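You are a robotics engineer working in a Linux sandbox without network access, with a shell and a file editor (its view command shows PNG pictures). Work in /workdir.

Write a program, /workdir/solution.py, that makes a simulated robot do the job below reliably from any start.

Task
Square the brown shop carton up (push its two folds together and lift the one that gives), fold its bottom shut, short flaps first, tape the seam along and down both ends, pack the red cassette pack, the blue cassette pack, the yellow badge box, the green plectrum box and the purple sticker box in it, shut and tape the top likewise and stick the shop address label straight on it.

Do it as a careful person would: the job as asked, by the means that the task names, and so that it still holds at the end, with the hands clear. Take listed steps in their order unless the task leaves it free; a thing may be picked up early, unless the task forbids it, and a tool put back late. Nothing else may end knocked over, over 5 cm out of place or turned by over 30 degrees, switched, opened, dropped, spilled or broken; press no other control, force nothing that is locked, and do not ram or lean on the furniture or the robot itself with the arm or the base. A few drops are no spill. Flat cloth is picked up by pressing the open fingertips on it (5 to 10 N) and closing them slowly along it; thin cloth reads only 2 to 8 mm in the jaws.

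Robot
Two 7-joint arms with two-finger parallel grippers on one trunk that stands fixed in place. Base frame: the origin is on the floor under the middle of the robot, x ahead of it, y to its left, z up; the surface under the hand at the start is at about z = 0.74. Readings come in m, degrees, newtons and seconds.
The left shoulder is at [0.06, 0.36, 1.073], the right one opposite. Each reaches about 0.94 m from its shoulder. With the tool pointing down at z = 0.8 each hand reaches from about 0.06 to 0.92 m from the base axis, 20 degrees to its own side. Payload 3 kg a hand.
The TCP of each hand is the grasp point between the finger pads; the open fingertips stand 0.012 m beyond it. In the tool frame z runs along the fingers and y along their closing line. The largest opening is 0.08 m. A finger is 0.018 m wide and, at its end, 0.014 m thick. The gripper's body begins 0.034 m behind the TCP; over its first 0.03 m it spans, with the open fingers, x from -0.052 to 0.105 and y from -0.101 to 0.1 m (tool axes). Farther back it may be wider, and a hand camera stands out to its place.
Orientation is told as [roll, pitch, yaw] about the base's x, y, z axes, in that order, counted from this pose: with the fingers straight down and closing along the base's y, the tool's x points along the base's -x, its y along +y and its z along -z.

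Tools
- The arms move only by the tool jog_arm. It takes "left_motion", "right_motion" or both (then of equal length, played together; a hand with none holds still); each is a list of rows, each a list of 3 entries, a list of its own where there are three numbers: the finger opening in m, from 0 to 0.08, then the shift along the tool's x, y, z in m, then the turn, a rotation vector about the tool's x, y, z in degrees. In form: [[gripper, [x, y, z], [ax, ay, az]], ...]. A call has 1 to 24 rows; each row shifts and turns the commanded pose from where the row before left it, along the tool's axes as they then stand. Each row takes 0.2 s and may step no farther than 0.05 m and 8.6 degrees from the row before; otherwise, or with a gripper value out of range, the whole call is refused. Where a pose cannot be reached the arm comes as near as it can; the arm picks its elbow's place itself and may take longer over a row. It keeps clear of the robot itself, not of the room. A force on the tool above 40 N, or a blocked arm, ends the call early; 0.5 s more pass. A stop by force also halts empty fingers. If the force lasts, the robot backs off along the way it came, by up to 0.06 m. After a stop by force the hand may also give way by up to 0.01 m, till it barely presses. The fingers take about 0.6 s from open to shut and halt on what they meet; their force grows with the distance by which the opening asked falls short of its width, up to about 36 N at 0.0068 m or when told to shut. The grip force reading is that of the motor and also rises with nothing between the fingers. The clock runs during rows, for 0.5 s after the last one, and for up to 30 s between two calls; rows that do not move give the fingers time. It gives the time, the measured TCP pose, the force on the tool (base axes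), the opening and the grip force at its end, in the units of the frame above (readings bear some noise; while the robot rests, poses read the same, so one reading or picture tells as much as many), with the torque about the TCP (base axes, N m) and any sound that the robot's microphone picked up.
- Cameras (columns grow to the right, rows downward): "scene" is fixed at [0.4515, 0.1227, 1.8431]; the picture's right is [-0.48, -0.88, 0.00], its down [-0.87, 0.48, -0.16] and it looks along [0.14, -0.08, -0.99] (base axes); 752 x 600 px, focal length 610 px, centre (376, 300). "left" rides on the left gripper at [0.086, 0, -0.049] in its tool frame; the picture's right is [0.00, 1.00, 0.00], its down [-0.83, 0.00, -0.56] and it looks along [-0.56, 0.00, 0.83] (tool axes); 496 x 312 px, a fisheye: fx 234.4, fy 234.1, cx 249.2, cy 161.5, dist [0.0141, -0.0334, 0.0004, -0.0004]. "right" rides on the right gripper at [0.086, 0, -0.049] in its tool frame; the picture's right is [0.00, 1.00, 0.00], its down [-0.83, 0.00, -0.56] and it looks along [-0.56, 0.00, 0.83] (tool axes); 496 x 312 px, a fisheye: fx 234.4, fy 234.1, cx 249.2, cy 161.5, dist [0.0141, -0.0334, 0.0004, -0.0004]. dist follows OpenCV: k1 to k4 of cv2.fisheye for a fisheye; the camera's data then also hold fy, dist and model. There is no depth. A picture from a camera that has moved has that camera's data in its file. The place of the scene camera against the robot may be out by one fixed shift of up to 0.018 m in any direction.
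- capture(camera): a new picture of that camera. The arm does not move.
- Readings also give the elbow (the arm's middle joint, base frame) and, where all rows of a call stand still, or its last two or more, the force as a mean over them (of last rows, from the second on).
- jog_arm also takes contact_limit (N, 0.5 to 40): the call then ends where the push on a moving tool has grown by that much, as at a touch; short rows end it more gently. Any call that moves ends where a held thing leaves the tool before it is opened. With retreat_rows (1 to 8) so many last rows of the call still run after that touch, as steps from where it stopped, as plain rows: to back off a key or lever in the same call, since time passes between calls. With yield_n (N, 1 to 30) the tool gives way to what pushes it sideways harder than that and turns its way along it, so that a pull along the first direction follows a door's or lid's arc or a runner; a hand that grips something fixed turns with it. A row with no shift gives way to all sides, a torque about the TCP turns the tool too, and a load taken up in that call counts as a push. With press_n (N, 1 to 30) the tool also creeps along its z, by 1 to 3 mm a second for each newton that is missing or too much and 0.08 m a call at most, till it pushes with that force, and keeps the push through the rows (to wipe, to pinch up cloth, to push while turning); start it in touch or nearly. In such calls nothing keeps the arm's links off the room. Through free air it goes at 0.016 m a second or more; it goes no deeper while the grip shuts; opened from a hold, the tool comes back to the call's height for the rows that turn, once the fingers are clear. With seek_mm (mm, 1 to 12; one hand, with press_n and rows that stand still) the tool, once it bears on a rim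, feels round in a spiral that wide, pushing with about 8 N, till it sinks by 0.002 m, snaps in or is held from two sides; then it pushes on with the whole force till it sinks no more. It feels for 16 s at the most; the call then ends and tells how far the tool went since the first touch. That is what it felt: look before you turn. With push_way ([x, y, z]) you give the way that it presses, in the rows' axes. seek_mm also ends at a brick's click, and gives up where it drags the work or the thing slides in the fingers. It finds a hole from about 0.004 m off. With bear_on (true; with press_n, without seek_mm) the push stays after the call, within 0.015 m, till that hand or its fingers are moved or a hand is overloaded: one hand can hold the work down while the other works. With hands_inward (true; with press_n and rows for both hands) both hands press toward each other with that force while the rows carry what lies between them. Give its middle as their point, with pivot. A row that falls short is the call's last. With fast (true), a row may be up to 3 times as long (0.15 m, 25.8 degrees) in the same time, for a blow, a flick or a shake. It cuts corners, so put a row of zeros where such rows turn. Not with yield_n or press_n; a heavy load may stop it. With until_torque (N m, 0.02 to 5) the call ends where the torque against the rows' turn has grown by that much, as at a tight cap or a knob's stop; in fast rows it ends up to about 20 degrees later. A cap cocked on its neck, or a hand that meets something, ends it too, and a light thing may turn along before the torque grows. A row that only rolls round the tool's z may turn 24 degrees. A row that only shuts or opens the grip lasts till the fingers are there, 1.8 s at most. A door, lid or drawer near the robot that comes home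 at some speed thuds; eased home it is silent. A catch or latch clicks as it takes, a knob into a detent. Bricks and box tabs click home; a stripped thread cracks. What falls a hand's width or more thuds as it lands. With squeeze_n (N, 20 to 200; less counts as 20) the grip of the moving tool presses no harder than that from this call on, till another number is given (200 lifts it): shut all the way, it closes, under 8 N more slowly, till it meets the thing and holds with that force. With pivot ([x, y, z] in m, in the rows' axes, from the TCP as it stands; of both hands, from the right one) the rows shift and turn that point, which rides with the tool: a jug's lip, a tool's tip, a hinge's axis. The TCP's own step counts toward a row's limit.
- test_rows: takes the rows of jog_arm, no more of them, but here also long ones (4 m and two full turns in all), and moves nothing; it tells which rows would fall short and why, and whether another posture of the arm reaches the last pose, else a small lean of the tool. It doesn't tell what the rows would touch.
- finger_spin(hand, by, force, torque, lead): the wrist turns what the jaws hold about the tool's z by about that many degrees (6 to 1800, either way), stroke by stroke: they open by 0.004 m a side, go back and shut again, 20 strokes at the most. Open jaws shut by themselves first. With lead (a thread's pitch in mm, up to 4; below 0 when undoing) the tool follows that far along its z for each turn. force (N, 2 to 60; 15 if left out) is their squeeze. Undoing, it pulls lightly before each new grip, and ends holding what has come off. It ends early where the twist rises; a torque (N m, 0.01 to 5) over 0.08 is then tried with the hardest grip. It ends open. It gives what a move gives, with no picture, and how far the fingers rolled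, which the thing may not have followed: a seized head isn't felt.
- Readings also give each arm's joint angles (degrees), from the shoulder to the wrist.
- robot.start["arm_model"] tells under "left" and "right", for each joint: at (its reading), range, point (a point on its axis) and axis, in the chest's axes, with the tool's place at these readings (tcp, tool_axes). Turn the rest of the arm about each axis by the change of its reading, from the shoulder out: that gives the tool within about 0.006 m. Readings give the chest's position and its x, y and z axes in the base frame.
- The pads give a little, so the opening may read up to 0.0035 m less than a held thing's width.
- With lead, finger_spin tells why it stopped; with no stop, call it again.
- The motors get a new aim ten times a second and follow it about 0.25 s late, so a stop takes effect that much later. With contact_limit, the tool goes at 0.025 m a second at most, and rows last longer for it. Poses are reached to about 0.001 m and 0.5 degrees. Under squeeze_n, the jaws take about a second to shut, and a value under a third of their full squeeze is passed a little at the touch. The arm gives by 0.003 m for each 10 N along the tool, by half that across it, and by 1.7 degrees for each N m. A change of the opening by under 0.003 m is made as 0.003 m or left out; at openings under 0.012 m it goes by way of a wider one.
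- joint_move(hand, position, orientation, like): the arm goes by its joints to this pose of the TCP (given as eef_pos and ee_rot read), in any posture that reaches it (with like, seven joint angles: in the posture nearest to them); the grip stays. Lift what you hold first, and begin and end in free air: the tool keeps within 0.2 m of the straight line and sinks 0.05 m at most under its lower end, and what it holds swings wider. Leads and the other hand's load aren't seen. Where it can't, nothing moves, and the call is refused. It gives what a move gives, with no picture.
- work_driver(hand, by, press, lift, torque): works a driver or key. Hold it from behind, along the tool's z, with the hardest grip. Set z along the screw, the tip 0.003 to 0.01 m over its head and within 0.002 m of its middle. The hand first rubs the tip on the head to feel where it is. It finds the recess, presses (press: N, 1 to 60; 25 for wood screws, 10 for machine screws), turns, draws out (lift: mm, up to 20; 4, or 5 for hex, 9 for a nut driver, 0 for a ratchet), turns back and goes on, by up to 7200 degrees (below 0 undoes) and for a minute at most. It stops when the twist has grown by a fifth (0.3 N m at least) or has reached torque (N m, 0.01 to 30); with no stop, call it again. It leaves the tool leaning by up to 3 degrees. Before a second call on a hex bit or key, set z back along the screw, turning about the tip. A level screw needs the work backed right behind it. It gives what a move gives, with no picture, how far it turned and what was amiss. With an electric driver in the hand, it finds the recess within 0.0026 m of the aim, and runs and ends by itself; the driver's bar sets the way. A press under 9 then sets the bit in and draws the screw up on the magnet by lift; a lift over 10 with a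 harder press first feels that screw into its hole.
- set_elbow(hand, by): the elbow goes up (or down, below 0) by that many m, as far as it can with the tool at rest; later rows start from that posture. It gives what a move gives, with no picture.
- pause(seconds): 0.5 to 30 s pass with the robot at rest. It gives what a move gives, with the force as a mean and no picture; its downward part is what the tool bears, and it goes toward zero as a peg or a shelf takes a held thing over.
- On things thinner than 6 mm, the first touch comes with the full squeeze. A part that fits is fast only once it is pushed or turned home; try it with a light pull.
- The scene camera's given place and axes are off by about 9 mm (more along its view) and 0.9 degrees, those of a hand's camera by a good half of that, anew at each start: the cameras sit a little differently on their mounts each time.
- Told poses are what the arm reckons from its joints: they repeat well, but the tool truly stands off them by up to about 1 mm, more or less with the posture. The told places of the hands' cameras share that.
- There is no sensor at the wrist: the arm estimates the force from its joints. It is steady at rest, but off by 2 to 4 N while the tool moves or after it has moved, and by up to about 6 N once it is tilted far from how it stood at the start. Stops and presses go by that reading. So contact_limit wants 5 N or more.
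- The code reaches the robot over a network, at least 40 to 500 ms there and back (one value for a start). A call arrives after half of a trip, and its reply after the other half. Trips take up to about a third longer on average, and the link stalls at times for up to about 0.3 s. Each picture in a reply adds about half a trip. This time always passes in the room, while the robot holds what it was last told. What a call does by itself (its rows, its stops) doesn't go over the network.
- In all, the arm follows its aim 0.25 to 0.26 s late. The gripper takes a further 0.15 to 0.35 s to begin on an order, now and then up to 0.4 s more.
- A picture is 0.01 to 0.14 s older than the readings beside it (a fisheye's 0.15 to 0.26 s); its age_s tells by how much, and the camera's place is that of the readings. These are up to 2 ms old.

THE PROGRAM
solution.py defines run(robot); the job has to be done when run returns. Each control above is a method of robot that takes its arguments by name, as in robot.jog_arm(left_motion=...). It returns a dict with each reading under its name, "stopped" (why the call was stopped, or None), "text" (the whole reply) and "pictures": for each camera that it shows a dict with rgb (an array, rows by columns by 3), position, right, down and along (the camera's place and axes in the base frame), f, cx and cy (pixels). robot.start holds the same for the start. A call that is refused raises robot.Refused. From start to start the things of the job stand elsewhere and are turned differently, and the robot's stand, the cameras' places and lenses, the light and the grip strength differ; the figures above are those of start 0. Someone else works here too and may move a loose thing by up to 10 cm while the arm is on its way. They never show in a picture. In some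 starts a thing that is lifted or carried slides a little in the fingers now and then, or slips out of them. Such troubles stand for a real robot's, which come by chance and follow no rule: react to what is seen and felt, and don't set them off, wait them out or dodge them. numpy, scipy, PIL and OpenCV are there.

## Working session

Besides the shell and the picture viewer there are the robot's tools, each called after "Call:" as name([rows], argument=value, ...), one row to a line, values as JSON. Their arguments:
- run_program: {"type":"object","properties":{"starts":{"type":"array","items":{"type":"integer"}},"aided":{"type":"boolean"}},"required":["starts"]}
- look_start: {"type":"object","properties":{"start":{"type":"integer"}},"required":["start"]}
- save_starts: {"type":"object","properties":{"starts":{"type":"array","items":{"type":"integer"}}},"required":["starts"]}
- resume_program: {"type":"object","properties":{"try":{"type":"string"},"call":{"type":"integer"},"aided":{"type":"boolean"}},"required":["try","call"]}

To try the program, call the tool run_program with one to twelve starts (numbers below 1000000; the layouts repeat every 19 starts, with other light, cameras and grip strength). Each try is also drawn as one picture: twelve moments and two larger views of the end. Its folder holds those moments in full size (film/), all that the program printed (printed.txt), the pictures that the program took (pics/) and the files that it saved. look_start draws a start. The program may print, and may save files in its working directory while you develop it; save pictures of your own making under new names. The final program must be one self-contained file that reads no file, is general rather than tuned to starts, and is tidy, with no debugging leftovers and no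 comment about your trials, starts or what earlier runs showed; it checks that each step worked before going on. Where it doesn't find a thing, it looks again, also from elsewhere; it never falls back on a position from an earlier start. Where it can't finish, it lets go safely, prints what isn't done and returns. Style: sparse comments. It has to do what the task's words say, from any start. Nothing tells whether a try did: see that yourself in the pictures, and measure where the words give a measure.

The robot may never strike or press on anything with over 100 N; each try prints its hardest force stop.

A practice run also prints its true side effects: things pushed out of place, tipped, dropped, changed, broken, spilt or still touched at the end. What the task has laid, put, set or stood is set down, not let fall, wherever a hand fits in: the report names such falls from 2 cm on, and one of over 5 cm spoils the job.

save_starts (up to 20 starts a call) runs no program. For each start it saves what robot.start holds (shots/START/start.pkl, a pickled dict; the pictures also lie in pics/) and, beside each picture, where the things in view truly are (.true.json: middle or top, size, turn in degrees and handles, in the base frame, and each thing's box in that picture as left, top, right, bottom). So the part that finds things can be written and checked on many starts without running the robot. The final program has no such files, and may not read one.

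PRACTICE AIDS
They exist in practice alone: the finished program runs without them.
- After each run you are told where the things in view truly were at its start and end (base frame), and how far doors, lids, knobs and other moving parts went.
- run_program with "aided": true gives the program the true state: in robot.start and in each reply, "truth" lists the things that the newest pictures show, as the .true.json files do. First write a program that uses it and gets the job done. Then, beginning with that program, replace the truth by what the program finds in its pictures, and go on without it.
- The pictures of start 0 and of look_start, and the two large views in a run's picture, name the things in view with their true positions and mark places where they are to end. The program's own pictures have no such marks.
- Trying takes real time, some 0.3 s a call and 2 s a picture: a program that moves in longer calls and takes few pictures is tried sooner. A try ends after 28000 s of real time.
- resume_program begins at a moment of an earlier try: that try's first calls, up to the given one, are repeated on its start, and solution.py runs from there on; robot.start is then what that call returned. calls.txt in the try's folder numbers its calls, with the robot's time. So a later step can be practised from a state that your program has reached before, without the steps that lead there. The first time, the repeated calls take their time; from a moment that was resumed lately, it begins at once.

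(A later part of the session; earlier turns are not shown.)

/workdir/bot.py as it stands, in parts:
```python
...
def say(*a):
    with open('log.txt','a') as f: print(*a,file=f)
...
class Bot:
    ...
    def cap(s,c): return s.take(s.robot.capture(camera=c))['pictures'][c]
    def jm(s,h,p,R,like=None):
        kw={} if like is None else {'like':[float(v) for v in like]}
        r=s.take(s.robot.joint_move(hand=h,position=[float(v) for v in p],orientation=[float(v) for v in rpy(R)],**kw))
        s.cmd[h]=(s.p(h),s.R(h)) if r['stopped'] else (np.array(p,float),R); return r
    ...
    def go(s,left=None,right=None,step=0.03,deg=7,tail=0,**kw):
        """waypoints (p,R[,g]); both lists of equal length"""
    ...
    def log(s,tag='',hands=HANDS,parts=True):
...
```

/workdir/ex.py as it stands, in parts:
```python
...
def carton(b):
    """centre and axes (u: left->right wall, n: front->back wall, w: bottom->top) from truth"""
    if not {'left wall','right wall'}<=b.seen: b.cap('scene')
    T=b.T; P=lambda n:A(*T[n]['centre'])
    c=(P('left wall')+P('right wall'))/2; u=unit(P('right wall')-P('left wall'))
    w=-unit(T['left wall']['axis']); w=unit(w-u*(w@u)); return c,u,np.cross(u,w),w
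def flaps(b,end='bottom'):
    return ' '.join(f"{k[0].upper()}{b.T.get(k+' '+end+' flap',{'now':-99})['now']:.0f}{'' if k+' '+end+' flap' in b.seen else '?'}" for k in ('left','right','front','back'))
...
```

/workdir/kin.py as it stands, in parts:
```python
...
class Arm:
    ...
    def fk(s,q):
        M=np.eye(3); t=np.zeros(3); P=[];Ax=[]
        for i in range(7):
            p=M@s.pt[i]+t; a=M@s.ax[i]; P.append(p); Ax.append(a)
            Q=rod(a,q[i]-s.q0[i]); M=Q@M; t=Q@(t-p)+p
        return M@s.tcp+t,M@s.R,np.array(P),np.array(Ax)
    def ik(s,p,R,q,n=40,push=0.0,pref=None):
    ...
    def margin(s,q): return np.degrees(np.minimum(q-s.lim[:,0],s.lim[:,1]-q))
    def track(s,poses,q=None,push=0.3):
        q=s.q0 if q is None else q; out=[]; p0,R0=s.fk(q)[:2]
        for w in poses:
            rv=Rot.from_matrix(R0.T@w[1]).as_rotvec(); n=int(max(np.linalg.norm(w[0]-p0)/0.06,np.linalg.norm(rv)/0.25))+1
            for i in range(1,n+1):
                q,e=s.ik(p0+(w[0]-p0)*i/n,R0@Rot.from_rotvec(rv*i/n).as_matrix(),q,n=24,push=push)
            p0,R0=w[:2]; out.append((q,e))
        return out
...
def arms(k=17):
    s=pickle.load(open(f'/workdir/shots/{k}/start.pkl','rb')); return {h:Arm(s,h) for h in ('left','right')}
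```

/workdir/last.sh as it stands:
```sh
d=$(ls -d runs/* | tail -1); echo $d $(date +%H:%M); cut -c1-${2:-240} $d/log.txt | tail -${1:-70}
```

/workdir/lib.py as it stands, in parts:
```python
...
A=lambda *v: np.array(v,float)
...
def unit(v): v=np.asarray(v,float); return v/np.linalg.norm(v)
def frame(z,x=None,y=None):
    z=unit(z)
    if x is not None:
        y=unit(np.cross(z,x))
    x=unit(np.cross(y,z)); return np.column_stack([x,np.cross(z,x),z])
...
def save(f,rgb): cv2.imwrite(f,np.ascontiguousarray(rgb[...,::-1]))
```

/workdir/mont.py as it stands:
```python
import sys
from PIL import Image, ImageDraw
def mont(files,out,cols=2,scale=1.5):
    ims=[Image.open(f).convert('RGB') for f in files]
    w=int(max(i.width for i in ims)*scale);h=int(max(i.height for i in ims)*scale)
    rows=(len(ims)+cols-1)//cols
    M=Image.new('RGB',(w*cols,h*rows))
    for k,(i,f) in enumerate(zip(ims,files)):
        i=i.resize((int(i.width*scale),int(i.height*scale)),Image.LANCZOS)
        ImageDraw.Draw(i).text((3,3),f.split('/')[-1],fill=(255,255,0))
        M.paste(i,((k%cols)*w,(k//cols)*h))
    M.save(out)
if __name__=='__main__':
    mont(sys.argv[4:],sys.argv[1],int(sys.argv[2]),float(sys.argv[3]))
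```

View /workdir/v/a.png

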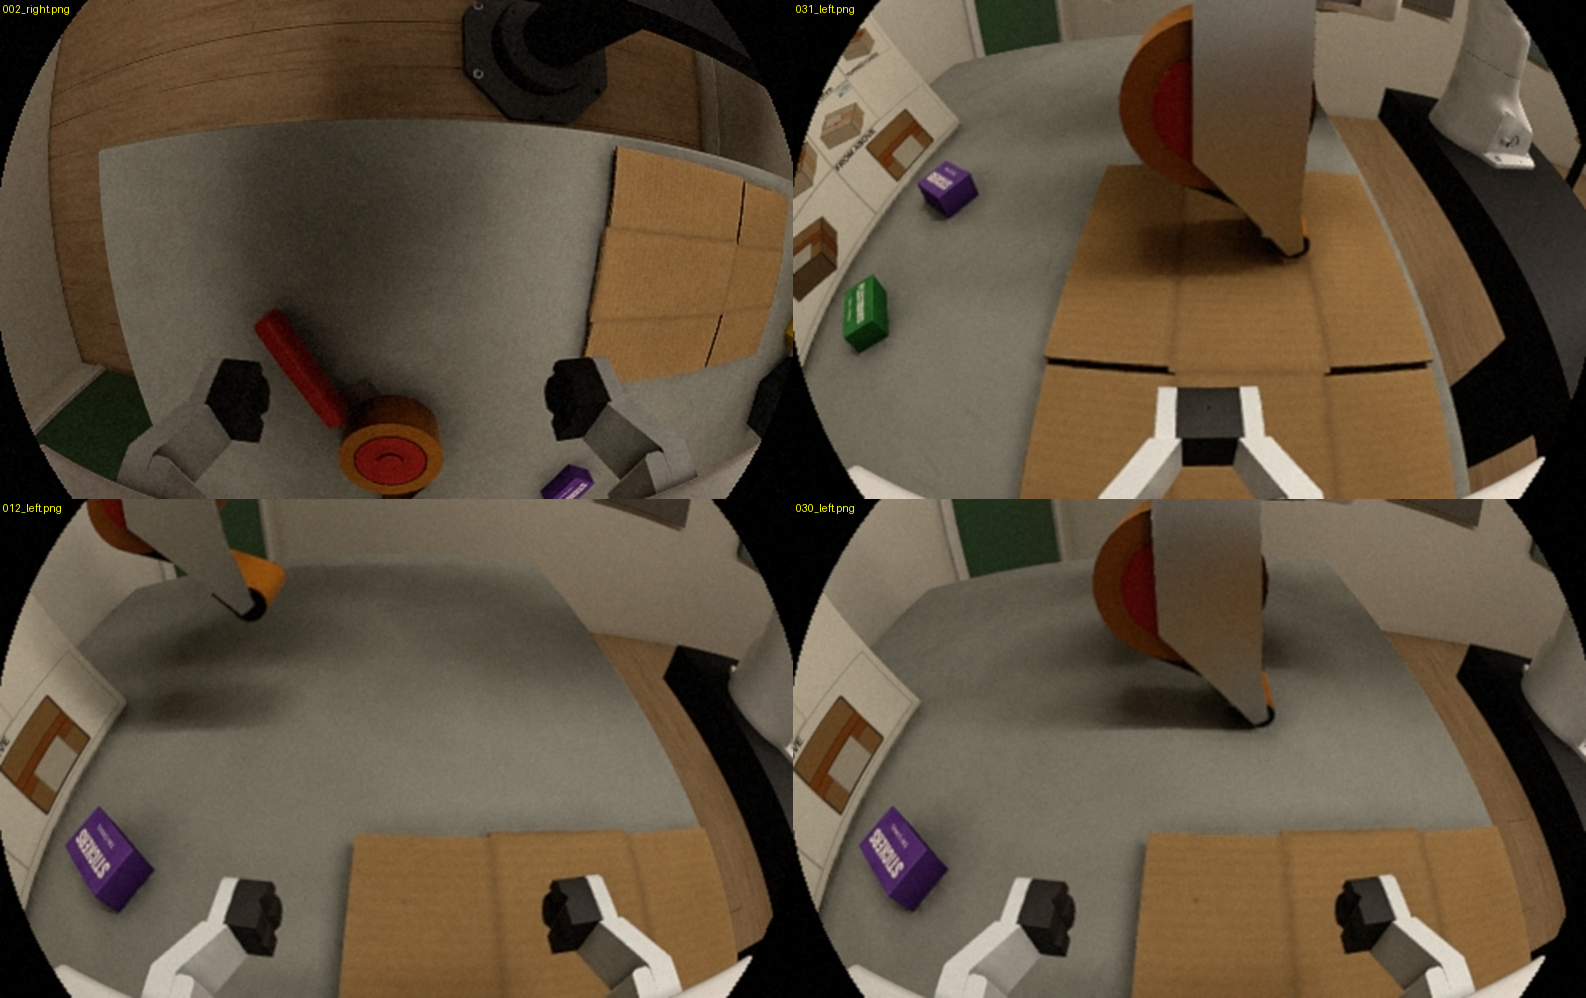

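```bash
cd /workdir; python3 - <<'E'
from PIL import Image
fs=[('016_start17/pics/012_left',(110,10,200,90)),('016_start17/pics/030_left',(245,80,335,160)),('017_start17/pics/031_left',(265,100,355,180)),('017_start17/pics/040_left',(230,90,365,210)),('016_start17/pics/019_left',(150,60,285,180)),('016_start17/pics/047_left',(200,20,380,180))]
M=Image.new('RGB',(1500,890))
for k,(f,b) in enumerate(fs):
    M.paste(Image.open('runs/'+f+'.png').crop(b).resize((500,445),Image.BICUBIC),(k%3*500,k//3*445))
M.save('v/a.png')
E
```

```text
(no output)
```

View /workdir/v/a.png

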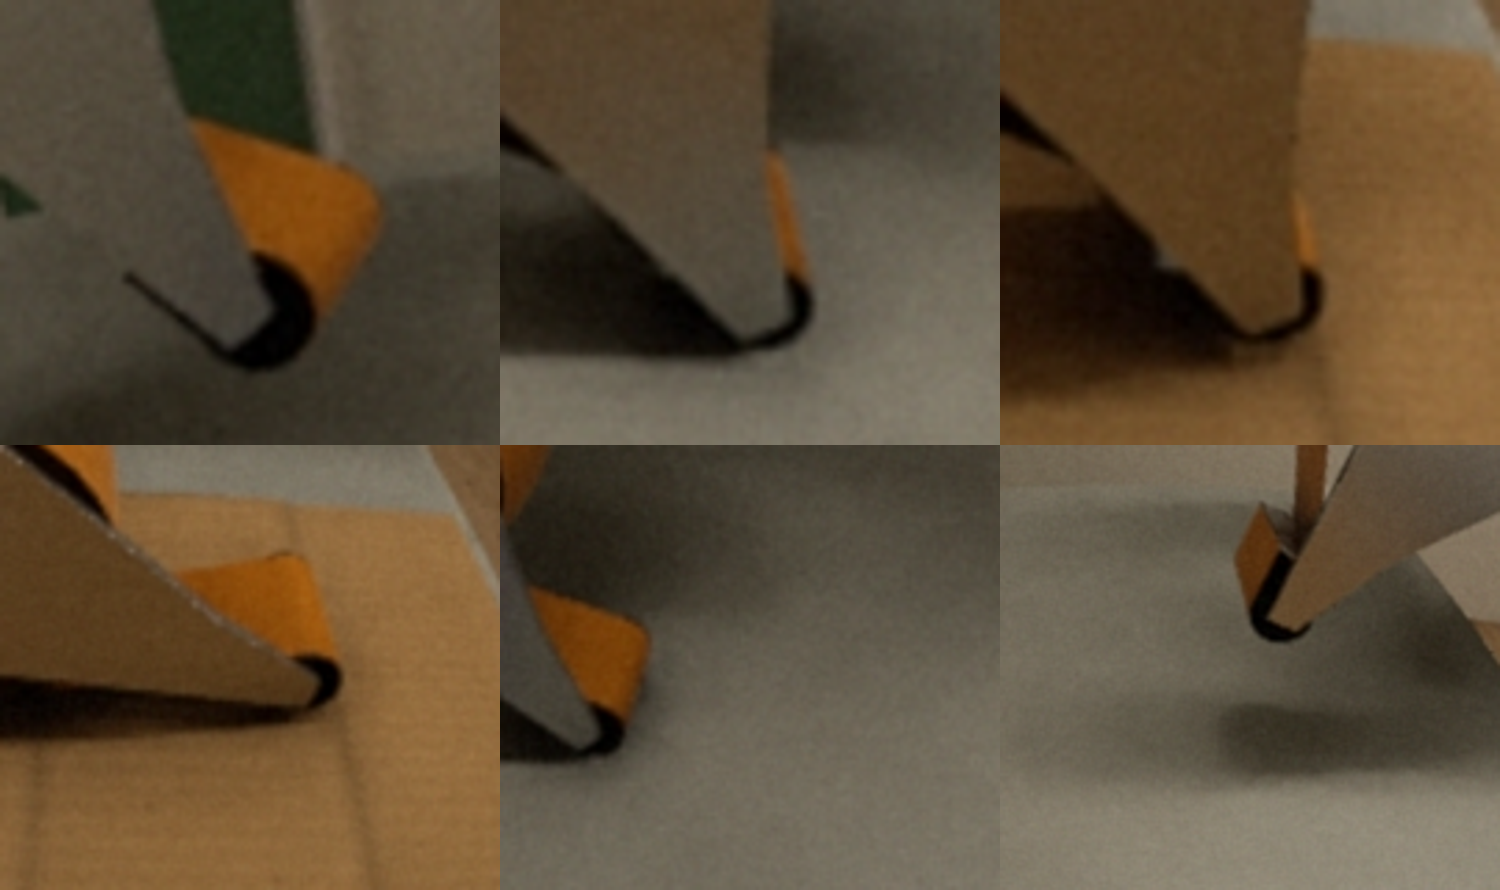

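```bash
cd /workdir; cat >> ex.py <<'E'
ROL=A(-0.1755,-0.0335,0.003)
def gun_pose(P,u,phi):
    """right TCP pose with the roller's centre at P, travel along -u, handle leaning phi to the leading side"""
    a=np.radians(phi); R=frame(np.cross(Z,u),x=Z*np.cos(a)-u*np.sin(a)); return P-R@ROL,R
def grab_gun(b):
    t=b.T['red tape gun']; a=np.radians(t['yaw']); s=A(np.cos(a),np.sin(a),0); l=np.cross(Z,s); c=A(*t['centre']); c[2]=0.74
    G=c-0.034*s-0.017*l+0.029*Z; R=frame(-Z,x=-s)
    b.go(right=[(G+0.1*Z,R,0.04),(G,R)]); b.go(right=(G,R,0.0),tail=8); b.log('grip',['right'],False)
    b.go(right=(G+0.25*Z,R),step=0.02); return G,R
def flat(b,z=0.869):
    c,u,n,w=carton(b); u[2]=0; u=unit(u); c[2]=z; return c,u,np.cross(Z,u)
E
cat > solution.py <<'E'
import sys; sys.path.insert(0,'/workdir')
from ex import *
def run(robot):
    b=Bot(robot); b.cap('scene')
    c,u,v=flat(b)
    st=lambda t:(b.log(t,parts=False),say('   ',flaps(b),np.round(carton(b)[0],3),np.round(carton(b)[1],2)))
    def hold(be,R,at,up=0.0,out=0.0,r=0.066):
        a=np.radians(be); nn=v*np.cos(a)+Z*np.sin(a)
        P=c+at*u+0.08*v+0.048*Z+r*(Z*np.cos(a)-v*np.sin(a))+(0.003+out)*nn
        w=min(0.08,2*((P-c)@v))
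        return P-R@A(0.009,0,0.012)-v*w/2+up*Z,R,w
    p,R=b.cmd['left']
    b.go(left=[(p+0.02*Z,R,0.04),(p+0.04*Z,R,0.07),(p+0.08*Z,R,0.08)],step=0.005); st('free')
    c,u,v=flat(b)
    R=frame(-Z+0.5*u,x=-u)
    b.go(left=[hold(38,R,-0.075,0.05),hold(38,R,-0.075)]); st('round'); say(b.r['left_joint angles'])
    b.go(left=[hold(x,R,-0.075) for x in np.linspace(45,92,8)],step=0.006,tail=2); st('shut')
    b.go(left=hold(92,R,-0.075,-0.004),tail=2); st('press')
    b.go(right=(b.cmd['right'][0]+0.1*u+0.1*Z,None,0.08))
    b.jm('right',A(0.42,-0.4,1.0),rot(0,20,0)); b.cap('right')
    grab_gun(b)
    c,u,v=flat(b)
    b.go(right=gun_pose(c+0.2*u+0.03*Z,u,-20),step=0.02,deg=5); b.log('gun'); say(b.r['right_joint angles'])
    b.cap('left'); b.cap('scene')
E
```

```text
(no output)
```

Call:
resume_program(try="031_start17", call=98, aided=true)

```text
start 17: the program crashed; ended at 179 s after 8 calls; force stops 0; side effects: shop carton back bottom is still touched; shop carton front bottom is still touched; picture: runs/032_start17/film.png
truly, at the start (base frame, m): brown shop carton middle [0.472, 0.066, 0.742], turned -92.0 degrees; red cassette pack middle [0.381, 0.33, 0.775], turned -93.0 degrees; brown shop carton inside top [0.43, 0.068, 0.823], turned -92.0 degrees; blue cassette pack middle [0.549, 0.438, 0.775], turned 129.0 degrees; yellow badge box middle [0.57, 0.323, 0.757], turned 136.0 degrees; green plectrum box middle [0.79, -0.01, 0.753], turned 125.0 degrees; purple sticker box middle [0.768, -0.171, 0.755], turned -30.0 degrees; shop address label middle [0.677, 0.302, 0.815], turned -74.0 degrees; brown shop carton back top flap middle [0.555, -0.097, 0.751], turned to 0.0 degrees (shut 90.0, open 0.0); brown shop carton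 back wall middle [0.466, -0.094, 0.751], turned to 178.0 degrees (shut 90.0, open 0.0); brown shop carton right top flap middle [0.55, -0.127, 0.745], turned to -0.0 degrees (shut 90.0, open 0.0); brown shop carton right wall middle [0.465, -0.124, 0.745], turned to 2.0 degrees (shut 90.0, open 0.0); brown shop carton front top flap middle [0.561, 0.063, 0.742], turned to 0.0 degrees (shut 90.0, open 0.0); brown shop carton left top flap middle [0.558, 0.093, 0.748], turned to 0.0 degrees (shut 90.0, open 0.0); brown shop carton left wall middle [0.473, 0.096, 0.748], turned to 2.0 degrees (shut 90.0, open 0.0); brown shop carton back bottom flap middle [0.377, -0.09, 0.751], turned to 0.0 degrees (shut 90.0, open 0.0)
truly, at the end (base frame, m): brown shop carton middle [0.378, -0.08, 0.869], turned -87.0 degrees; red cassette pack middle [0.381, 0.33, 0.775], turned -93.0 degrees; brown shop carton inside top [0.459, -0.075, 0.911], turned -87.0 degrees; green plectrum box middle [0.79, -0.01, 0.753], turned 125.0 degrees; purple sticker box middle [0.768, -0.171, 0.755], turned -30.0 degrees; shop address label middle [0.677, 0.302, 0.815], turned -74.0 degrees; brown shop carton left bottom flap middle [0.454, -0.007, 0.913], turned to 90.0 degrees (shut 90.0, open 0.0); brown shop carton left wall middle [0.453, 0.033, 0.869], turned to 87.8 degrees (shut 90.0, open 0.0); brown shop carton front bottom flap middle [0.418, -0.078, 0.917], turned to 90.3 degrees (shut 90.0, open 0.0); brown shop carton back bottom flap middle [0.501, -0.079, 0.917], turned to 90.3 degrees (shut 90.0, open 0.0); brown shop carton back wall middle [0.541, -0.076, 0.869], turned to 92.2 degrees (shut 90.0, open 0.0); brown shop carton right bottom flap middle [0.465, -0.149, 0.913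], turned to 90.0 degrees (shut 90.0, open 0.0); brown shop carton left top flap middle [0.453, 0.033, 0.784], turned to -0.0 degrees (shut 90.0, open 0.0); brown shop carton front top flap middle [0.378, -0.08, 0.78], turned to 0.2 degrees (shut 90.0, open 0.0); brown shop carton back top flap middle [0.54, -0.076, 0.78], turned to 2.1 degrees (shut 90.0, open 0.0); brown shop carton right wall middle [0.466, -0.19, 0.869], turned to 87.8 degrees (shut 90.0, open 0.0)
truly, parts that move: brown shop carton back top flap turns from 90 (shut) to 0 (open) degrees: 0 at the start, -1.1 to 2.3 on the way, 2.1 at the end; brown shop carton back wall turns from 90 (shut) to 0 (open) degrees: 178 at the start, 89.9 to 178 on the way, 92.2 at the end; brown shop carton right top flap turns from 90 (shut) to 0 (open) degrees: -0 at the start, -0 to -0 on the way, 0 at the end; brown shop carton right wall turns from 90 (shut) to 0 (open) degrees: 2 at the start, 2 to 90.1 on the way, 87.8 at the end; brown shop carton front top flap turns from 90 (shut) to 0 (open) degrees: 0 at the start, -1.5 to 2.2 on the way, 0.2 at the end; brown shop carton left top flap turns from 90 (shut) to 0 (open) degrees: 0 at the start, 0 to 0 on the way, -0 at the end; brown shop carton left wall turns from 90 (shut) to 0 (open) degrees: 2 at the start, 2 to 90.1 on the way, 87.8 at the end; brown shop carton back bottom flap turns from 90 (shut) to 0 (open) degrees: 0 at the start, 0 to 90.3 on the way, 90.3 at the end
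Traceback (most recent call last):
  File "solution.py", line 21, in run
    grab_gun(b)
    ~~~~~~~~^^^
  File "/workdir/ex.py", line 36, in grab_gun
    t=b.T['red tape gun']; a=np.radians(t['yaw']); s=A(np.cos(a),np.sin(a),0); l=np.cross(Z,s); c=A(*t['centre']); c[2]=0.74
      ~~~^^^^^^^^^^^^^^^^
KeyError: 'red tape gun'
```

```bash
cd /workdir; ./last.sh 70 160; d=$(ls -d runs/* | tail -1); tail -1 $d/calls.txt; python3 mont.py v/a.png 2 1.2 $(ls $d/pics/*.png | tail -2)
```

```text
runs/032_start17 23:24
166.6 free |L 466,-99,1008 F-1,-2,0 w80 |R 425,-236,953 F0,-0,0 w34
    L89 R89 F48 B47 [ 0.459 -0.078  0.869] [ 0.05 -1.    0.  ]
168.4 round |L 456,-5,982 F-1,0,2 w80 |R 424,-236,953 F1,-1,1 w34
    L89 R89 F48 B47 [ 0.459 -0.078  0.869] [ 0.05 -1.    0.  ]
[32.6, 0.2, 8.1, 137.4, 40.4, 30.2, -79.1]
172.0 shut |L 455,-4,933 F-2,0,15 w28 |R 424,-236,953 F1,-1,1 w34
    L90 R90 F90 B90 [ 0.459 -0.078  0.869] [ 0.06 -1.    0.  ]
173.2 press |L 455,-4,933 F-3,2,21 w28 |R 424,-236,953 F1,-1,1 w34
    L90 R90 F90 B90 [ 0.46  -0.078  0.869] [ 0.06 -1.    0.  ]
106 178.8 s capture
```

View /workdir/v/a.png

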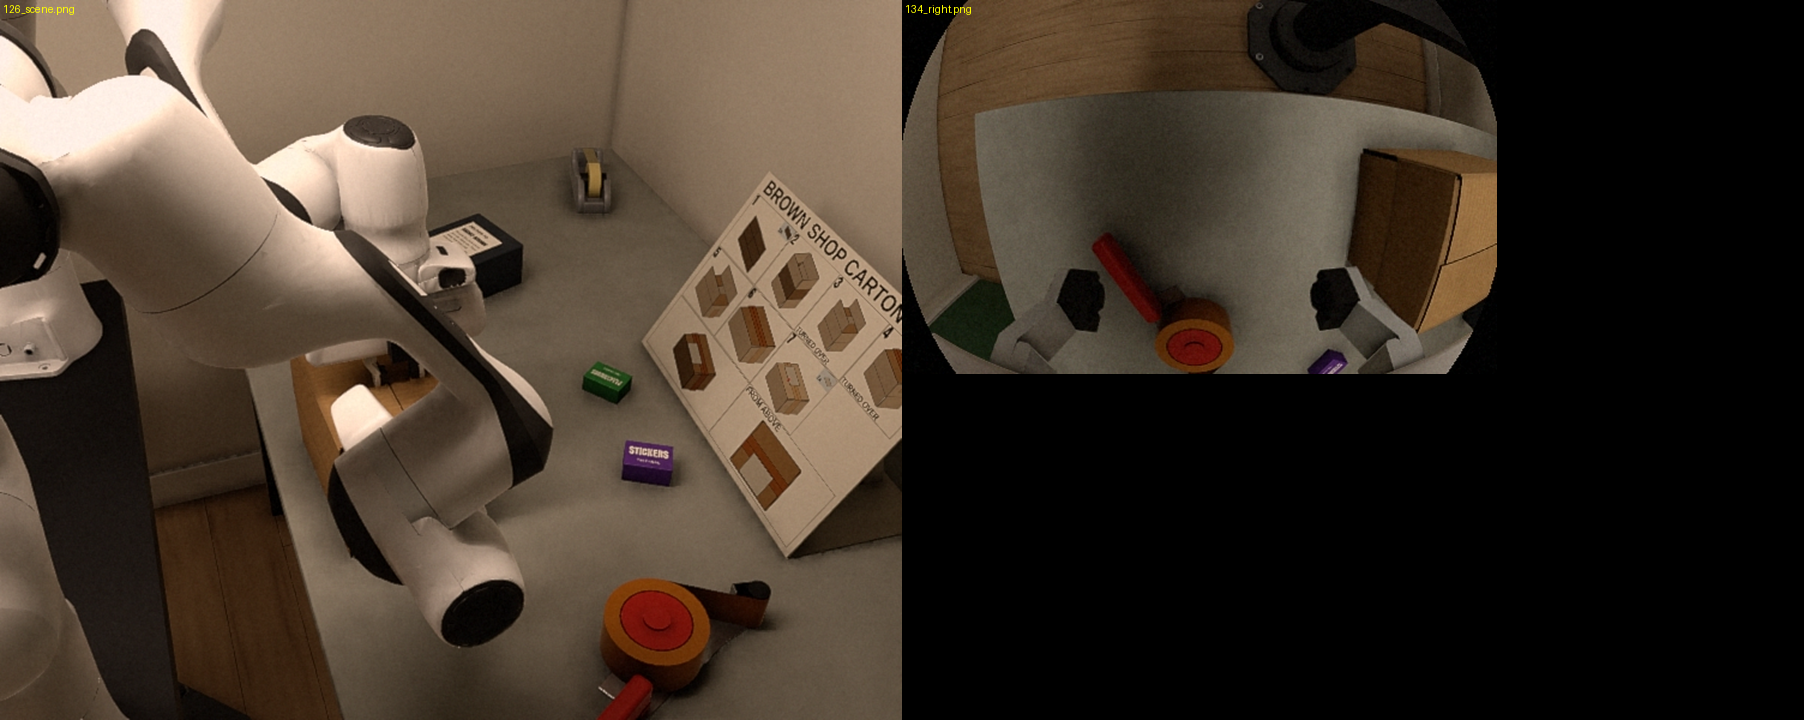

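```bash
cd /workdir; head -2 runs/017_start17/log.txt | cut -c1-300; cat > solution.py <<'E'
import sys; sys.path.insert(0,'/workdir')
from ex import *
import ast
def run(robot):
    b=Bot(robot); say(list(b.T)); b.cap('scene'); say(list(b.T))
    if 'red tape gun' not in b.T: b.T['red tape gun']=ast.literal_eval(open('/workdir/runs/017_start17/log.txt').readline())
    grab_gun(b)
    c,u,v=flat(b)
    b.go(right=gun_pose(c+0.2*u+0.03*Z,u,-20),step=0.02,deg=5); b.log('gun'); say(b.r['right_joint angles'])
    b.cap('left'); b.cap('scene')
E
```

```text
{'name': 'red tape gun', 'centre': [0.621, -0.437, 0.769], 'size': [0.307, 0.125, 0.058], 'yaw': 29.0, 'tilt': 0, 'foot_top_z': [0.74, 0.798], 'handles': [[0.548, -0.498, 0.769]]}
9.9 grip |R 600,-469,770 F-1,-1,1 w22
```

Call:
resume_program(try="032_start17", call=106, aided=true)

```text
start 17: the program crashed; ended at 188 s after 5 calls; force stops 0; side effects: shop carton back bottom is still touched; shop carton front bottom is still touched; shop gun is still touched; picture: runs/033_start17/film.png
truly, at the start (base frame, m): brown shop carton middle [0.472, 0.066, 0.742], turned -92.0 degrees; red cassette pack middle [0.381, 0.33, 0.775], turned -93.0 degrees; brown shop carton inside top [0.43, 0.068, 0.823], turned -92.0 degrees; blue cassette pack middle [0.549, 0.438, 0.775], turned 129.0 degrees; yellow badge box middle [0.57, 0.323, 0.757], turned 136.0 degrees; green plectrum box middle [0.79, -0.01, 0.753], turned 125.0 degrees; purple sticker box middle [0.768, -0.171, 0.755], turned -30.0 degrees; shop address label middle [0.677, 0.302, 0.815], turned -74.0 degrees; brown shop carton back top flap middle [0.555, -0.097, 0.751], turned to 0.0 degrees (shut 90.0, open 0.0);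 brown shop carton back wall middle [0.466, -0.094, 0.751], turned to 178.0 degrees (shut 90.0, open 0.0); brown shop carton right top flap middle [0.55, -0.127, 0.745], turned to -0.0 degrees (shut 90.0, open 0.0); brown shop carton right wall middle [0.465, -0.124, 0.745], turned to 2.0 degrees (shut 90.0, open 0.0); brown shop carton front top flap middle [0.561, 0.063, 0.742], turned to 0.0 degrees (shut 90.0, open 0.0); brown shop carton left top flap middle [0.558, 0.093, 0.748], turned to 0.0 degrees (shut 90.0, open 0.0); brown shop carton left wall middle [0.473, 0.096, 0.748], turned to 2.0 degrees (shut 90.0, open 0.0); brown shop carton back bottom flap middle [0.377, -0.09, 0.751], turned to 0.0 degrees (shut 90.0, open 0.0)
truly, at the end (base frame, m): brown shop carton middle [0.378, -0.08, 0.869], turned -87.0 degrees; red cassette pack middle [0.381, 0.33, 0.775], turned -93.0 degrees; brown shop carton inside top [0.459, -0.075, 0.911], turned -87.0 degrees; blue cassette pack middle [0.549, 0.438, 0.775], turned 129.0 degrees; yellow badge box middle [0.57, 0.323, 0.757], turned 136.0 degrees; green plectrum box middle [0.79, -0.01, 0.753], turned 125.0 degrees; purple sticker box middle [0.768, -0.171, 0.755], turned -30.0 degrees; shop address label middle [0.677, 0.302, 0.815], turned -74.0 degrees; brown shop carton left bottom flap middle [0.454, -0.007, 0.913], turned to 90.0 degrees (shut 90.0, open 0.0); red tape gun middle [0.62, -0.436, 1.018], turned 29.0 degrees; brown shop carton front bottom flap middle [0.418, -0.078, 0.917], turned to 90.3 degrees (shut 90.0, open 0.0); brown shop carton back bottom flap middle [0.501, -0.079, 0.917], turned to 90.3 degrees (shut 90.0, open 0.0); brown shop carton back wall middle [0.541, -0.076,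 0.869], turned to 92.2 degrees (shut 90.0, open 0.0); brown shop carton right bottom flap middle [0.465, -0.149, 0.913], turned to 90.0 degrees (shut 90.0, open 0.0); brown shop carton front top flap middle [0.378, -0.08, 0.78], turned to 0.1 degrees (shut 90.0, open 0.0); brown shop carton back top flap middle [0.54, -0.076, 0.78], turned to 2.1 degrees (shut 90.0, open 0.0)
truly, parts that move: brown shop carton back top flap turns from 90 (shut) to 0 (open) degrees: 0 at the start, -1.1 to 2.1 on the way, 2.1 at the end; brown shop carton back wall turns from 90 (shut) to 0 (open) degrees: 178 at the start, 92 to 178 on the way, 92.2 at the end; brown shop carton right top flap turns from 90 (shut) to 0 (open) degrees: -0 at the start, -0 to -0 on the way, 0 at the end; brown shop carton right wall turns from 90 (shut) to 0 (open) degrees: 2 at the start, 2 to 88 on the way, 87.8 at the end; brown shop carton front top flap turns from 90 (shut) to 0 (open) degrees: 0 at the start, 0 to 2.2 on the way, 0.1 at the end; brown shop carton left top flap turns from 90 (shut) to 0 (open) degrees: 0 at the start, 0 to 0 on the way, 0 at the end; brown shop carton left wall turns from 90 (shut) to 0 (open) degrees: 2 at the start, 2 to 2 on the way, 2 at the end; brown shop carton back bottom flap turns from 90 (shut) to 0 (open) degrees: 0 at the start, 0 to 90.3 on the way, 90.3 at the end
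Traceback (most recent call last):
  File "solution.py", line 8, in run
    c,u,v=flat(b)
          ~~~~^^^
  File "/workdir/ex.py", line 41, in flat
    c,u,n,w=carton(b); u[2]=0; u=unit(u); c[2]=z; return c,u,np.cross(Z,u)
            ~~~~~~^^^
  File "/workdir/ex.py", line 7, in carton
    c=(P('left wall')+P('right wall'))/2; u=unit(P('right wall')-P('left wall'))
       ~^^^^^^^^^^^^^
  File "/workdir/ex.py", line 6, in <lambda>
    T=b.T; P=lambda n:A(*T[n]['centre'])
                         ~^^^
KeyError: 'left wall'
```

```bash
cd /workdir; ./last.sh 70 360; d=$(ls -d runs/* | tail -1); tail -1 $d/calls.txt; python3 mont.py v/a.png 2 1.0 $(ls $d/pics/*.png | tail -2)
```

```text
runs/033_start17 23:25
['carton', 'red cassette pack', 'inside', 'green plectrum box', 'purple sticker box', 'shop address label', 'left bottom flap', 'front bottom flap', 'back bottom flap', 'back wall', 'right bottom flap', 'front top flap', 'right wall', 'right top flap', 'red tape gun', 'label feeder']
['carton', 'red cassette pack', 'inside', 'green plectrum box', 'purple sticker box', 'shop address label', 'left bottom flap', 'front bottom flap', 'back bottom flap', 'back wall', 'right bottom flap', 'front top flap', 'right wall', 'right top flap', 'red tape gun', 'label feeder']
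184.9 grip |R 599,-468,770 F-1,1,2 w22
111 188.4 s capture
```

View /workdir/v/a.png

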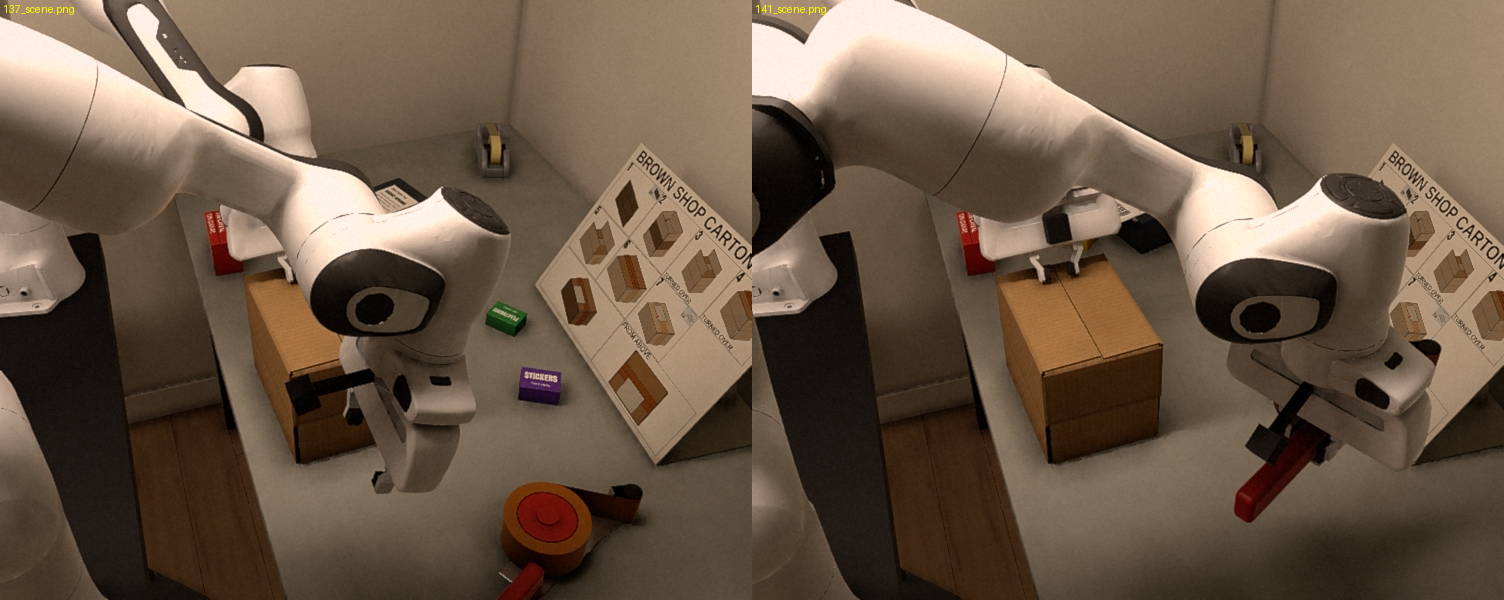

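```bash
cd /workdir; cat >> ex.py <<'E'
def flat(b,z=0.869):
    t=b.T['carton']; a=np.radians(t['yaw']); u=A(np.cos(a),np.sin(a),0); v=np.cross(Z,u); c=A(*t['centre'])
    k=b.T['back wall']; s=np.sign((A(*k['centre'])-c)@v)
    c=(c+A(*k['centre']))/2 if 'back wall' in b.seen else c+0.0815*s*v
    c[2]=z; return c,u,v
E
cat > solution.py <<'E'
import sys; sys.path.insert(0,'/workdir')
from ex import *
def run(robot):
    b=Bot(robot); b.g['right']=0.0
    c,u,v=flat(b); say(c,u)
    st=lambda t:(b.log(t,parts=False),say('   ',flaps(b),b.T['carton']['centre'],b.T['carton']['yaw'],b.r['right_wrist_torque']))
    G=lambda s,h,phi:gun_pose(c+s*u+h*Z,u,phi)
    b.go(right=G(0.2,0.1,-20),step=0.02,deg=5); st('gun'); say(b.r['right_joint angles'])
    b.go(right=G(0.14,0.003,-20),step=0.02); st('near'); b.cap('scene')
    for s in [0.128,0.125,0.122,0.120]:
        b.go(right=G(s,0.003,-20),step=0.005,tail=2); st(f's{s}')
    for h in [0.025,0.051]:
        b.go(right=G(0.120,h,-20),step=0.005,tail=2); st(f'h{h}')
    b.cap('scene')
    r=0.008
    b.go(right=[G(0.113+r*np.cos(a),0.051+r*np.sin(a),-20) for a in np.radians([30,60,90])],step=0.004,tail=2); st('corner')
    for s in [0.09,0.06]:
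        b.go(right=G(s,0.051+r,-20),step=0.005,tail=2); st(f's{s}')
    b.cap('scene'); b.cap('left'); say(list(b.T))
E
```

```text
(no output)
```

Call:
resume_program(try="033_start17", call=111, aided=true)

```text
start 17: the program crashed; ended at 197 s after 3 calls; force stops 0; side effects: shop carton back bottom is still touched; shop carton front bottom is still touched; shop gun is still touched; picture: runs/034_start17/film.png
truly, at the start (base frame, m): brown shop carton middle [0.472, 0.066, 0.742], turned -92.0 degrees; red cassette pack middle [0.381, 0.33, 0.775], turned -93.0 degrees; brown shop carton inside top [0.43, 0.068, 0.823], turned -92.0 degrees; blue cassette pack middle [0.549, 0.438, 0.775], turned 129.0 degrees; yellow badge box middle [0.57, 0.323, 0.757], turned 136.0 degrees; green plectrum box middle [0.79, -0.01, 0.753], turned 125.0 degrees; purple sticker box middle [0.768, -0.171, 0.755], turned -30.0 degrees; shop address label middle [0.677, 0.302, 0.815], turned -74.0 degrees; brown shop carton back top flap middle [0.555, -0.097, 0.751], turned to 0.0 degrees (shut 90.0, open 0.0); brown shop carton back wall middle [0.466, -0.094, 0.751], turned to 178.0 degrees (shut 90.0, open 0.0); brown shop carton right top flap middle [0.55, -0.127, 0.745], turned to -0.0 degrees (shut 90.0, open 0.0); brown shop carton right wall middle [0.465, -0.124, 0.745], turned to 2.0 degrees (shut 90.0, open 0.0); brown shop carton front top flap middle [0.561, 0.063, 0.742], turned to 0.0 degrees (shut 90.0, open 0.0); brown shop carton left top flap middle [0.558, 0.093, 0.748], turned to 0.0 degrees (shut 90.0, open 0.0); brown shop carton left wall middle [0.473, 0.096, 0.748], turned to 2.0 degrees (shut 90.0, open 0.0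); brown shop carton back bottom flap middle [0.377, -0.09, 0.751], turned to 0.0 degrees (shut 90.0, open 0.0)
truly, at the end (base frame, m): brown shop carton middle [0.378, -0.08, 0.869], turned -87.0 degrees; red cassette pack middle [0.381, 0.33, 0.775], turned -93.0 degrees; brown shop carton inside top [0.459, -0.075, 0.911], turned -87.0 degrees; yellow badge box middle [0.57, 0.323, 0.757], turned 136.0 degrees; green plectrum box middle [0.79, -0.01, 0.753], turned 125.0 degrees; purple sticker box middle [0.768, -0.171, 0.755], turned -30.0 degrees; shop address label middle [0.677, 0.302, 0.815], turned -74.0 degrees; brown shop carton left bottom flap middle [0.454, -0.007, 0.913], turned to 90.0 degrees (shut 90.0, open 0.0); red tape gun middle [0.472, -0.374, 1.087], turned 94.0 degrees; brown shop carton left wall middle [0.453, 0.033, 0.869], turned to 87.8 degrees (shut 90.0, open 0.0); brown shop carton front bottom flap middle [0.418, -0.078, 0.917], turned to 90.3 degrees (shut 90.0, open 0.0); brown shop carton back bottom flap middle [0.501, -0.079, 0.917], turned to 90.3 degrees (shut 90.0, open 0.0); brown shop carton back wall middle [0.541, -0.076, 0.869], turned to 92.2 degrees (shut 90.0, open 0.0); brown shop carton left top flap middle [0.453, 0.033, 0.784], turned to -0.0 degrees (shut 90.0, open 0.0); brown shop carton front top flap middle [0.378, -0.08, 0.78], turned to 0.2 degrees (shut 90.0, open 0.0); brown shop carton right wall middle [0.466, -0.19, 0.869], turned to 87.8 degrees (shut 90.0, open 0.0)
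truly, parts that move: brown shop carton back top flap turns from 90 (shut) to 0 (open) degrees: 0 at the start, 0 to 0 on the way, 0 at the end; brown shop carton back wall turns from 90 (shut) to 0 (open) degrees: 178 at the start, 92.2 to 178 on the way, 92.2 at the end; brown shop carton right top flap turns from 90 (shut) to 0 (open) degrees: -0 at the start, -0 to -0 on the way, 0 at the end; brown shop carton right wall turns from 90 (shut) to 0 (open) degrees: 2 at the start, 2 to 87.8 on the way, 87.8 at the end; brown shop carton front top flap turns from 90 (shut) to 0 (open) degrees: 0 at the start, 0 to 0.2 on the way, 0.2 at the end; brown shop carton left top flap turns from 90 (shut) to 0 (open) degrees: 0 at the start, 0 to 0 on the way, -0 at the end; brown shop carton left wall turns from 90 (shut) to 0 (open) degrees: 2 at the start, 2 to 87.8 on the way, 87.8 at the end; brown shop carton back bottom flap turns from 90 (shut) to 0 (open) degrees: 0 at the start, 0 to 90.3 on the way, 90.3 at the end
Traceback (most recent call last):
  File "solution.py", line 9, in run
    b.go(right=G(0.14,0.003,-20),step=0.02); st('near'); b.cap('scene')
    ~~~~^^^^^^^^^^^^^^^^^^^^^^^^^^^^^^^^^^^
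  File "/workdir/bot.py", line 64, in go
    if s.strict and e>0.012 and 'press_n' not in kw: s.log('abort'); say(s.r[h+'_joint angles']); raise Abort()
                                                                                                  ^^^^^^^^^^^^^
bot.Abort
```

```bash
cd /workdir; ./last.sh 70 260; d=$(ls -d runs/* | tail -1); tail -1 $d/calls.txt; python3 mont.py v/a.png 2 1.0 $(ls $d/pics/*.png | tail -4)
```

```text
runs/034_start17 23:27
[ 0.4595 -0.078   0.869 ] [ 0.05233596 -0.99862953  0.        ]
196.2 gun |L 456,-4,933 F-1,2,21 w28 |R 471,-370,1124 F2,-2,-3 w22
    L90 R90 F90 B90 [0.378, -0.08, 0.869] -87.0 [0.03, -0.54, 0.65]
[52.4, -98.7, -84.4, 169.9, -164.1, 40.3, -84.6]
   off right 0.1166 ['right hand out of reach, approached as far as the arm can: row 1 (row 1: joint 2, 5 at its end (1 is at the shoulder); short by 0.021 m and 1.0 degrees)']
197.2 abort |L 456,-4,933 F-1,2,21 w28 |R 471,-370,1125 F2,-2,-3 w22 | BB90 BW92 FB90 FT0 LB90 LT-0 LW88 RB90 in[0.459, -0.075, 0.911] -87.0 right hand out of reach, approached as far as the arm can: row 1 (row 1: joint 2, 5 at its end (1 is at the shoulder); 
[52.4, -98.4, -84.0, 169.9, -163.7, 40.2, -84.8]
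114 197.2 s jog_arm
```

View /workdir/v/a.png

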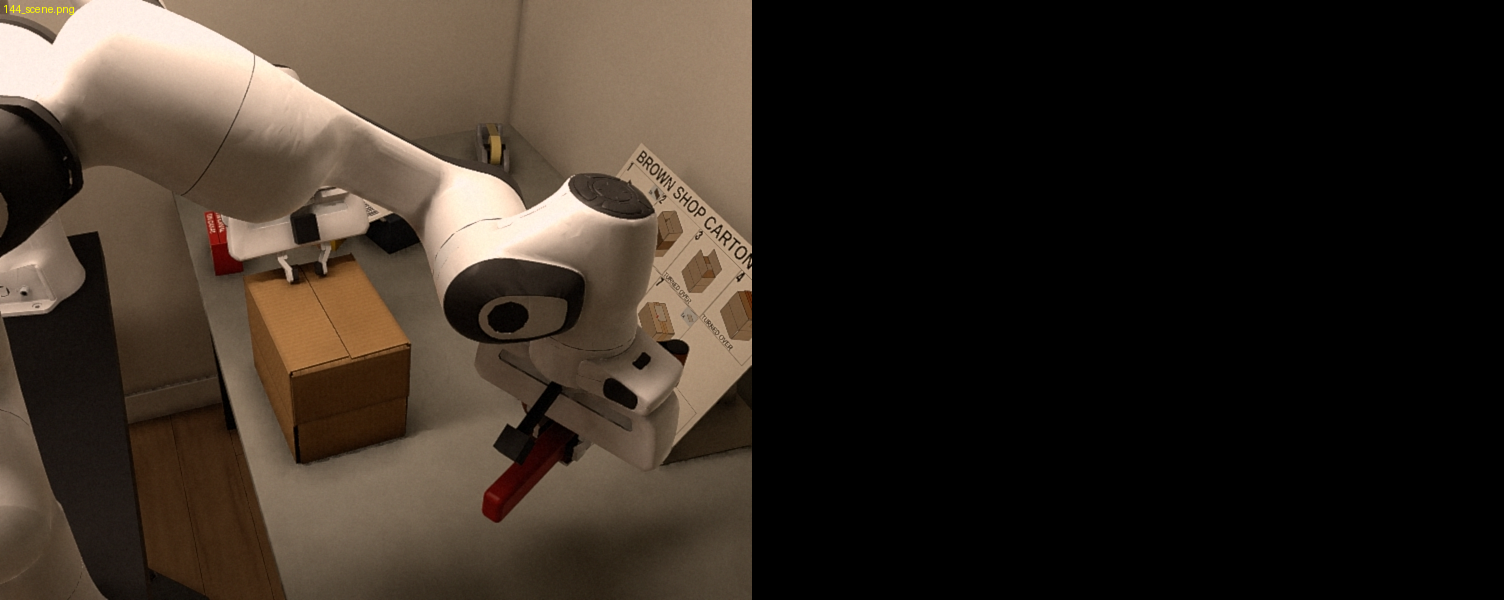

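```bash
cd /workdir; cat > t1.py <<'E'
from kin import *
from ex import gun_pose
ar=arms(17)['right']
print(np.degrees(ar.lim).round().tolist()); print(ar.pt.round(3)); 
rng=np.random.default_rng(0)
def path(c,yaw,ph0=-10):
    u=A(np.cos(np.radians(yaw)),np.sin(np.radians(yaw)),0)
    return [gun_pose(c+s*u+h*Z,u,p) for s,h,p in [(0.125,0,ph0),(0.125,0.06,ph0),(0,0.06,20),(-0.125,0.06,55),(-0.125,0,55),(-0.125,0,30)]]
P=path(A(0.5,-0.05,0.869),-80)
S=[]
for i in range(40):
    q=rng.uniform(*ar.lim.T); q,e=ar.ik(*P[2],q,n=60,push=0.3)
    if e<1e-3 and not any(np.abs(q-s).max()<0.5 for s in S): S.append(q)
for q in S:
    out=ar.track(P,q); print(np.degrees(q).round().astype(int),'elbow',ar.fk(q)[2][3].round(2),[f'j{ar.margin(x).argmin()+1}:{ar.margin(x).min():.0f}'+('!' if e>2e-3 else '') for x,e in out])
E
python3 t1.py
```

```text
[[-164.0, 164.0], [-99.0, 99.0], [-164.0, 164.0], [6.0, 174.0], [-164.0, 164.0], [-33.0, 179.0], [-209.0, 119.0]]
[[ 0.06  -0.36   1.073]
 [ 0.06  -0.36   1.073]
 [ 0.083 -0.347  1.388]
 [ 0.151 -0.301  1.381]
 [ 0.463 -0.088  1.275]
 [ 0.463 -0.088  1.275]
 [ 0.535 -0.038  1.168]]
[ -59   37  109  150 -144   78  -73] elbow [ 0.21 -0.46  1.34] ['j5:0!', 'j5:0!', 'j4:26', 'j3:47', 'j3:48', 'j4:49']
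[   1  -15   45  145 -131   49  -44] elbow [ 0.03 -0.3   1.39] ['j5:0!', 'j5:0!', 'j4:29', 'j5:35', 'j5:33', 'j5:37']
[  64  -11  -16  147 -134   59  -53] elbow [ 0.09 -0.36  1.4 ] ['j5:0!', 'j5:0!', 'j4:28', 'j5:46', 'j5:44', 'j5:42']
[ 145   47 -104  140 -133   24  -16] elbow [-0.07 -0.17  1.3 ] ['j5:0!', 'j5:0!', 'j1:22', 'j1:32', 'j1:36', 'j1:31']
[-45 -93  89 132 162   8  90] elbow [-0.11 -0.08  1.06] ['j5:0!', 'j5:0!', 'j5:2', 'j6:3', 'j6:2', 'j2:9']
[  99  -17  -50  148 -136   65  -59] elbow [ 0.13 -0.39  1.39] ['j5:0!', 'j5:0!', 'j4:27', 'j5:48', 'j5:47', 'j5:44']
[-156   11 -157  146 -132   53  -48] elbow [ 0.06 -0.33  1.4 ] ['j1:0!', 'j1:0!', 'j1:7', 'j3:19', 'j3:19', 'j1:16']
[135  93 -91 132 162   7  90] elbow [-0.11 -0.08  1.06] ['j5:0!', 'j5:0!', 'j5:2', 'j6:3', 'j6:2', 'j2:9']
```

```bash
cd /workdir; cat > lay.py <<'E'
from lib import *
import glob
def truth(k):
    T={}
    for f in glob.glob(f'/workdir/shots/{k}/pics/*.true.json'):
        for t in json.load(open(f)): T[t['name']]=t
    return T
if __name__=='__main__':
    S=330; W=int(1.5*S); H=int(0.85*S); M=np.full((H*5,W*4,3),255,np.uint8)
    for k in range(19):
        T=truth(k); o=A(k%4*W,k//4*H)
        px=lambda p:tuple((o+A((0.75-p[1])*S,(1.05-p[0])*S)).astype(int).tolist())
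        def rect(c,a,l,w,col,f=1):
            u=A(np.cos(np.radians(a)),np.sin(np.radians(a))); v=A(-u[1],u[0]); c=A(*c[:2])
            cv2.polylines(M,[np.array([px(c+i*l/2*u+j*w/2*v) for i,j in ((1,1),(1,-1),(-1,-1),(-1,1))])],True,col,f)
        for x in (0.3,0.5,0.7): cv2.line(M,px((x,0.74)),px((x,-0.74)),(225,225,225))
        for y in (-0.36,0,0.36): cv2.line(M,px((1.04,y)),px((0.2,y)),(225,225,225))
        cv2.rectangle(M,px((1.05,0.75)),px((0.2,-0.75)),(0,0,0)); cv2.putText(M,str(k),px((0.98,0.73)),0,0.6,(0,0,0),2)
        for n,t in T.items():
            if n=='brown shop carton':
                a=np.radians(t['yaw']); rect(A(*t['centre'][:2])+0.08*A(np.cos(a),np.sin(a)),t['yaw'],0.38,0.256,(30,90,160),2)
            elif 'carton' not in n and 'size' in t:
                col={'red c':(0,0,255),'blue ':(255,0,0),'yello':(0,200,220),'green':(0,160,0),'purpl':(160,0,160),'red t':(0,100,255)}.get(n[:5],(90,90,90))
                rect(t['centre'],t['yaw'],*t['size'][:2],col,2)
    cv2.imwrite('v/a.png',M)
E
python3 lay.py
```

```text
Traceback (most recent call last):
  File "/workdir/lay.py", line 11, in <module>
    T=truth(k); o=A(k%4*W,k//4*H)
  File "/workdir/lay.py", line 6, in truth
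    for t in json.load(open(f)): T[t['name']]=t
                                   ~^^^^^^^^
TypeError: string indices must be integers, not 'str'
```

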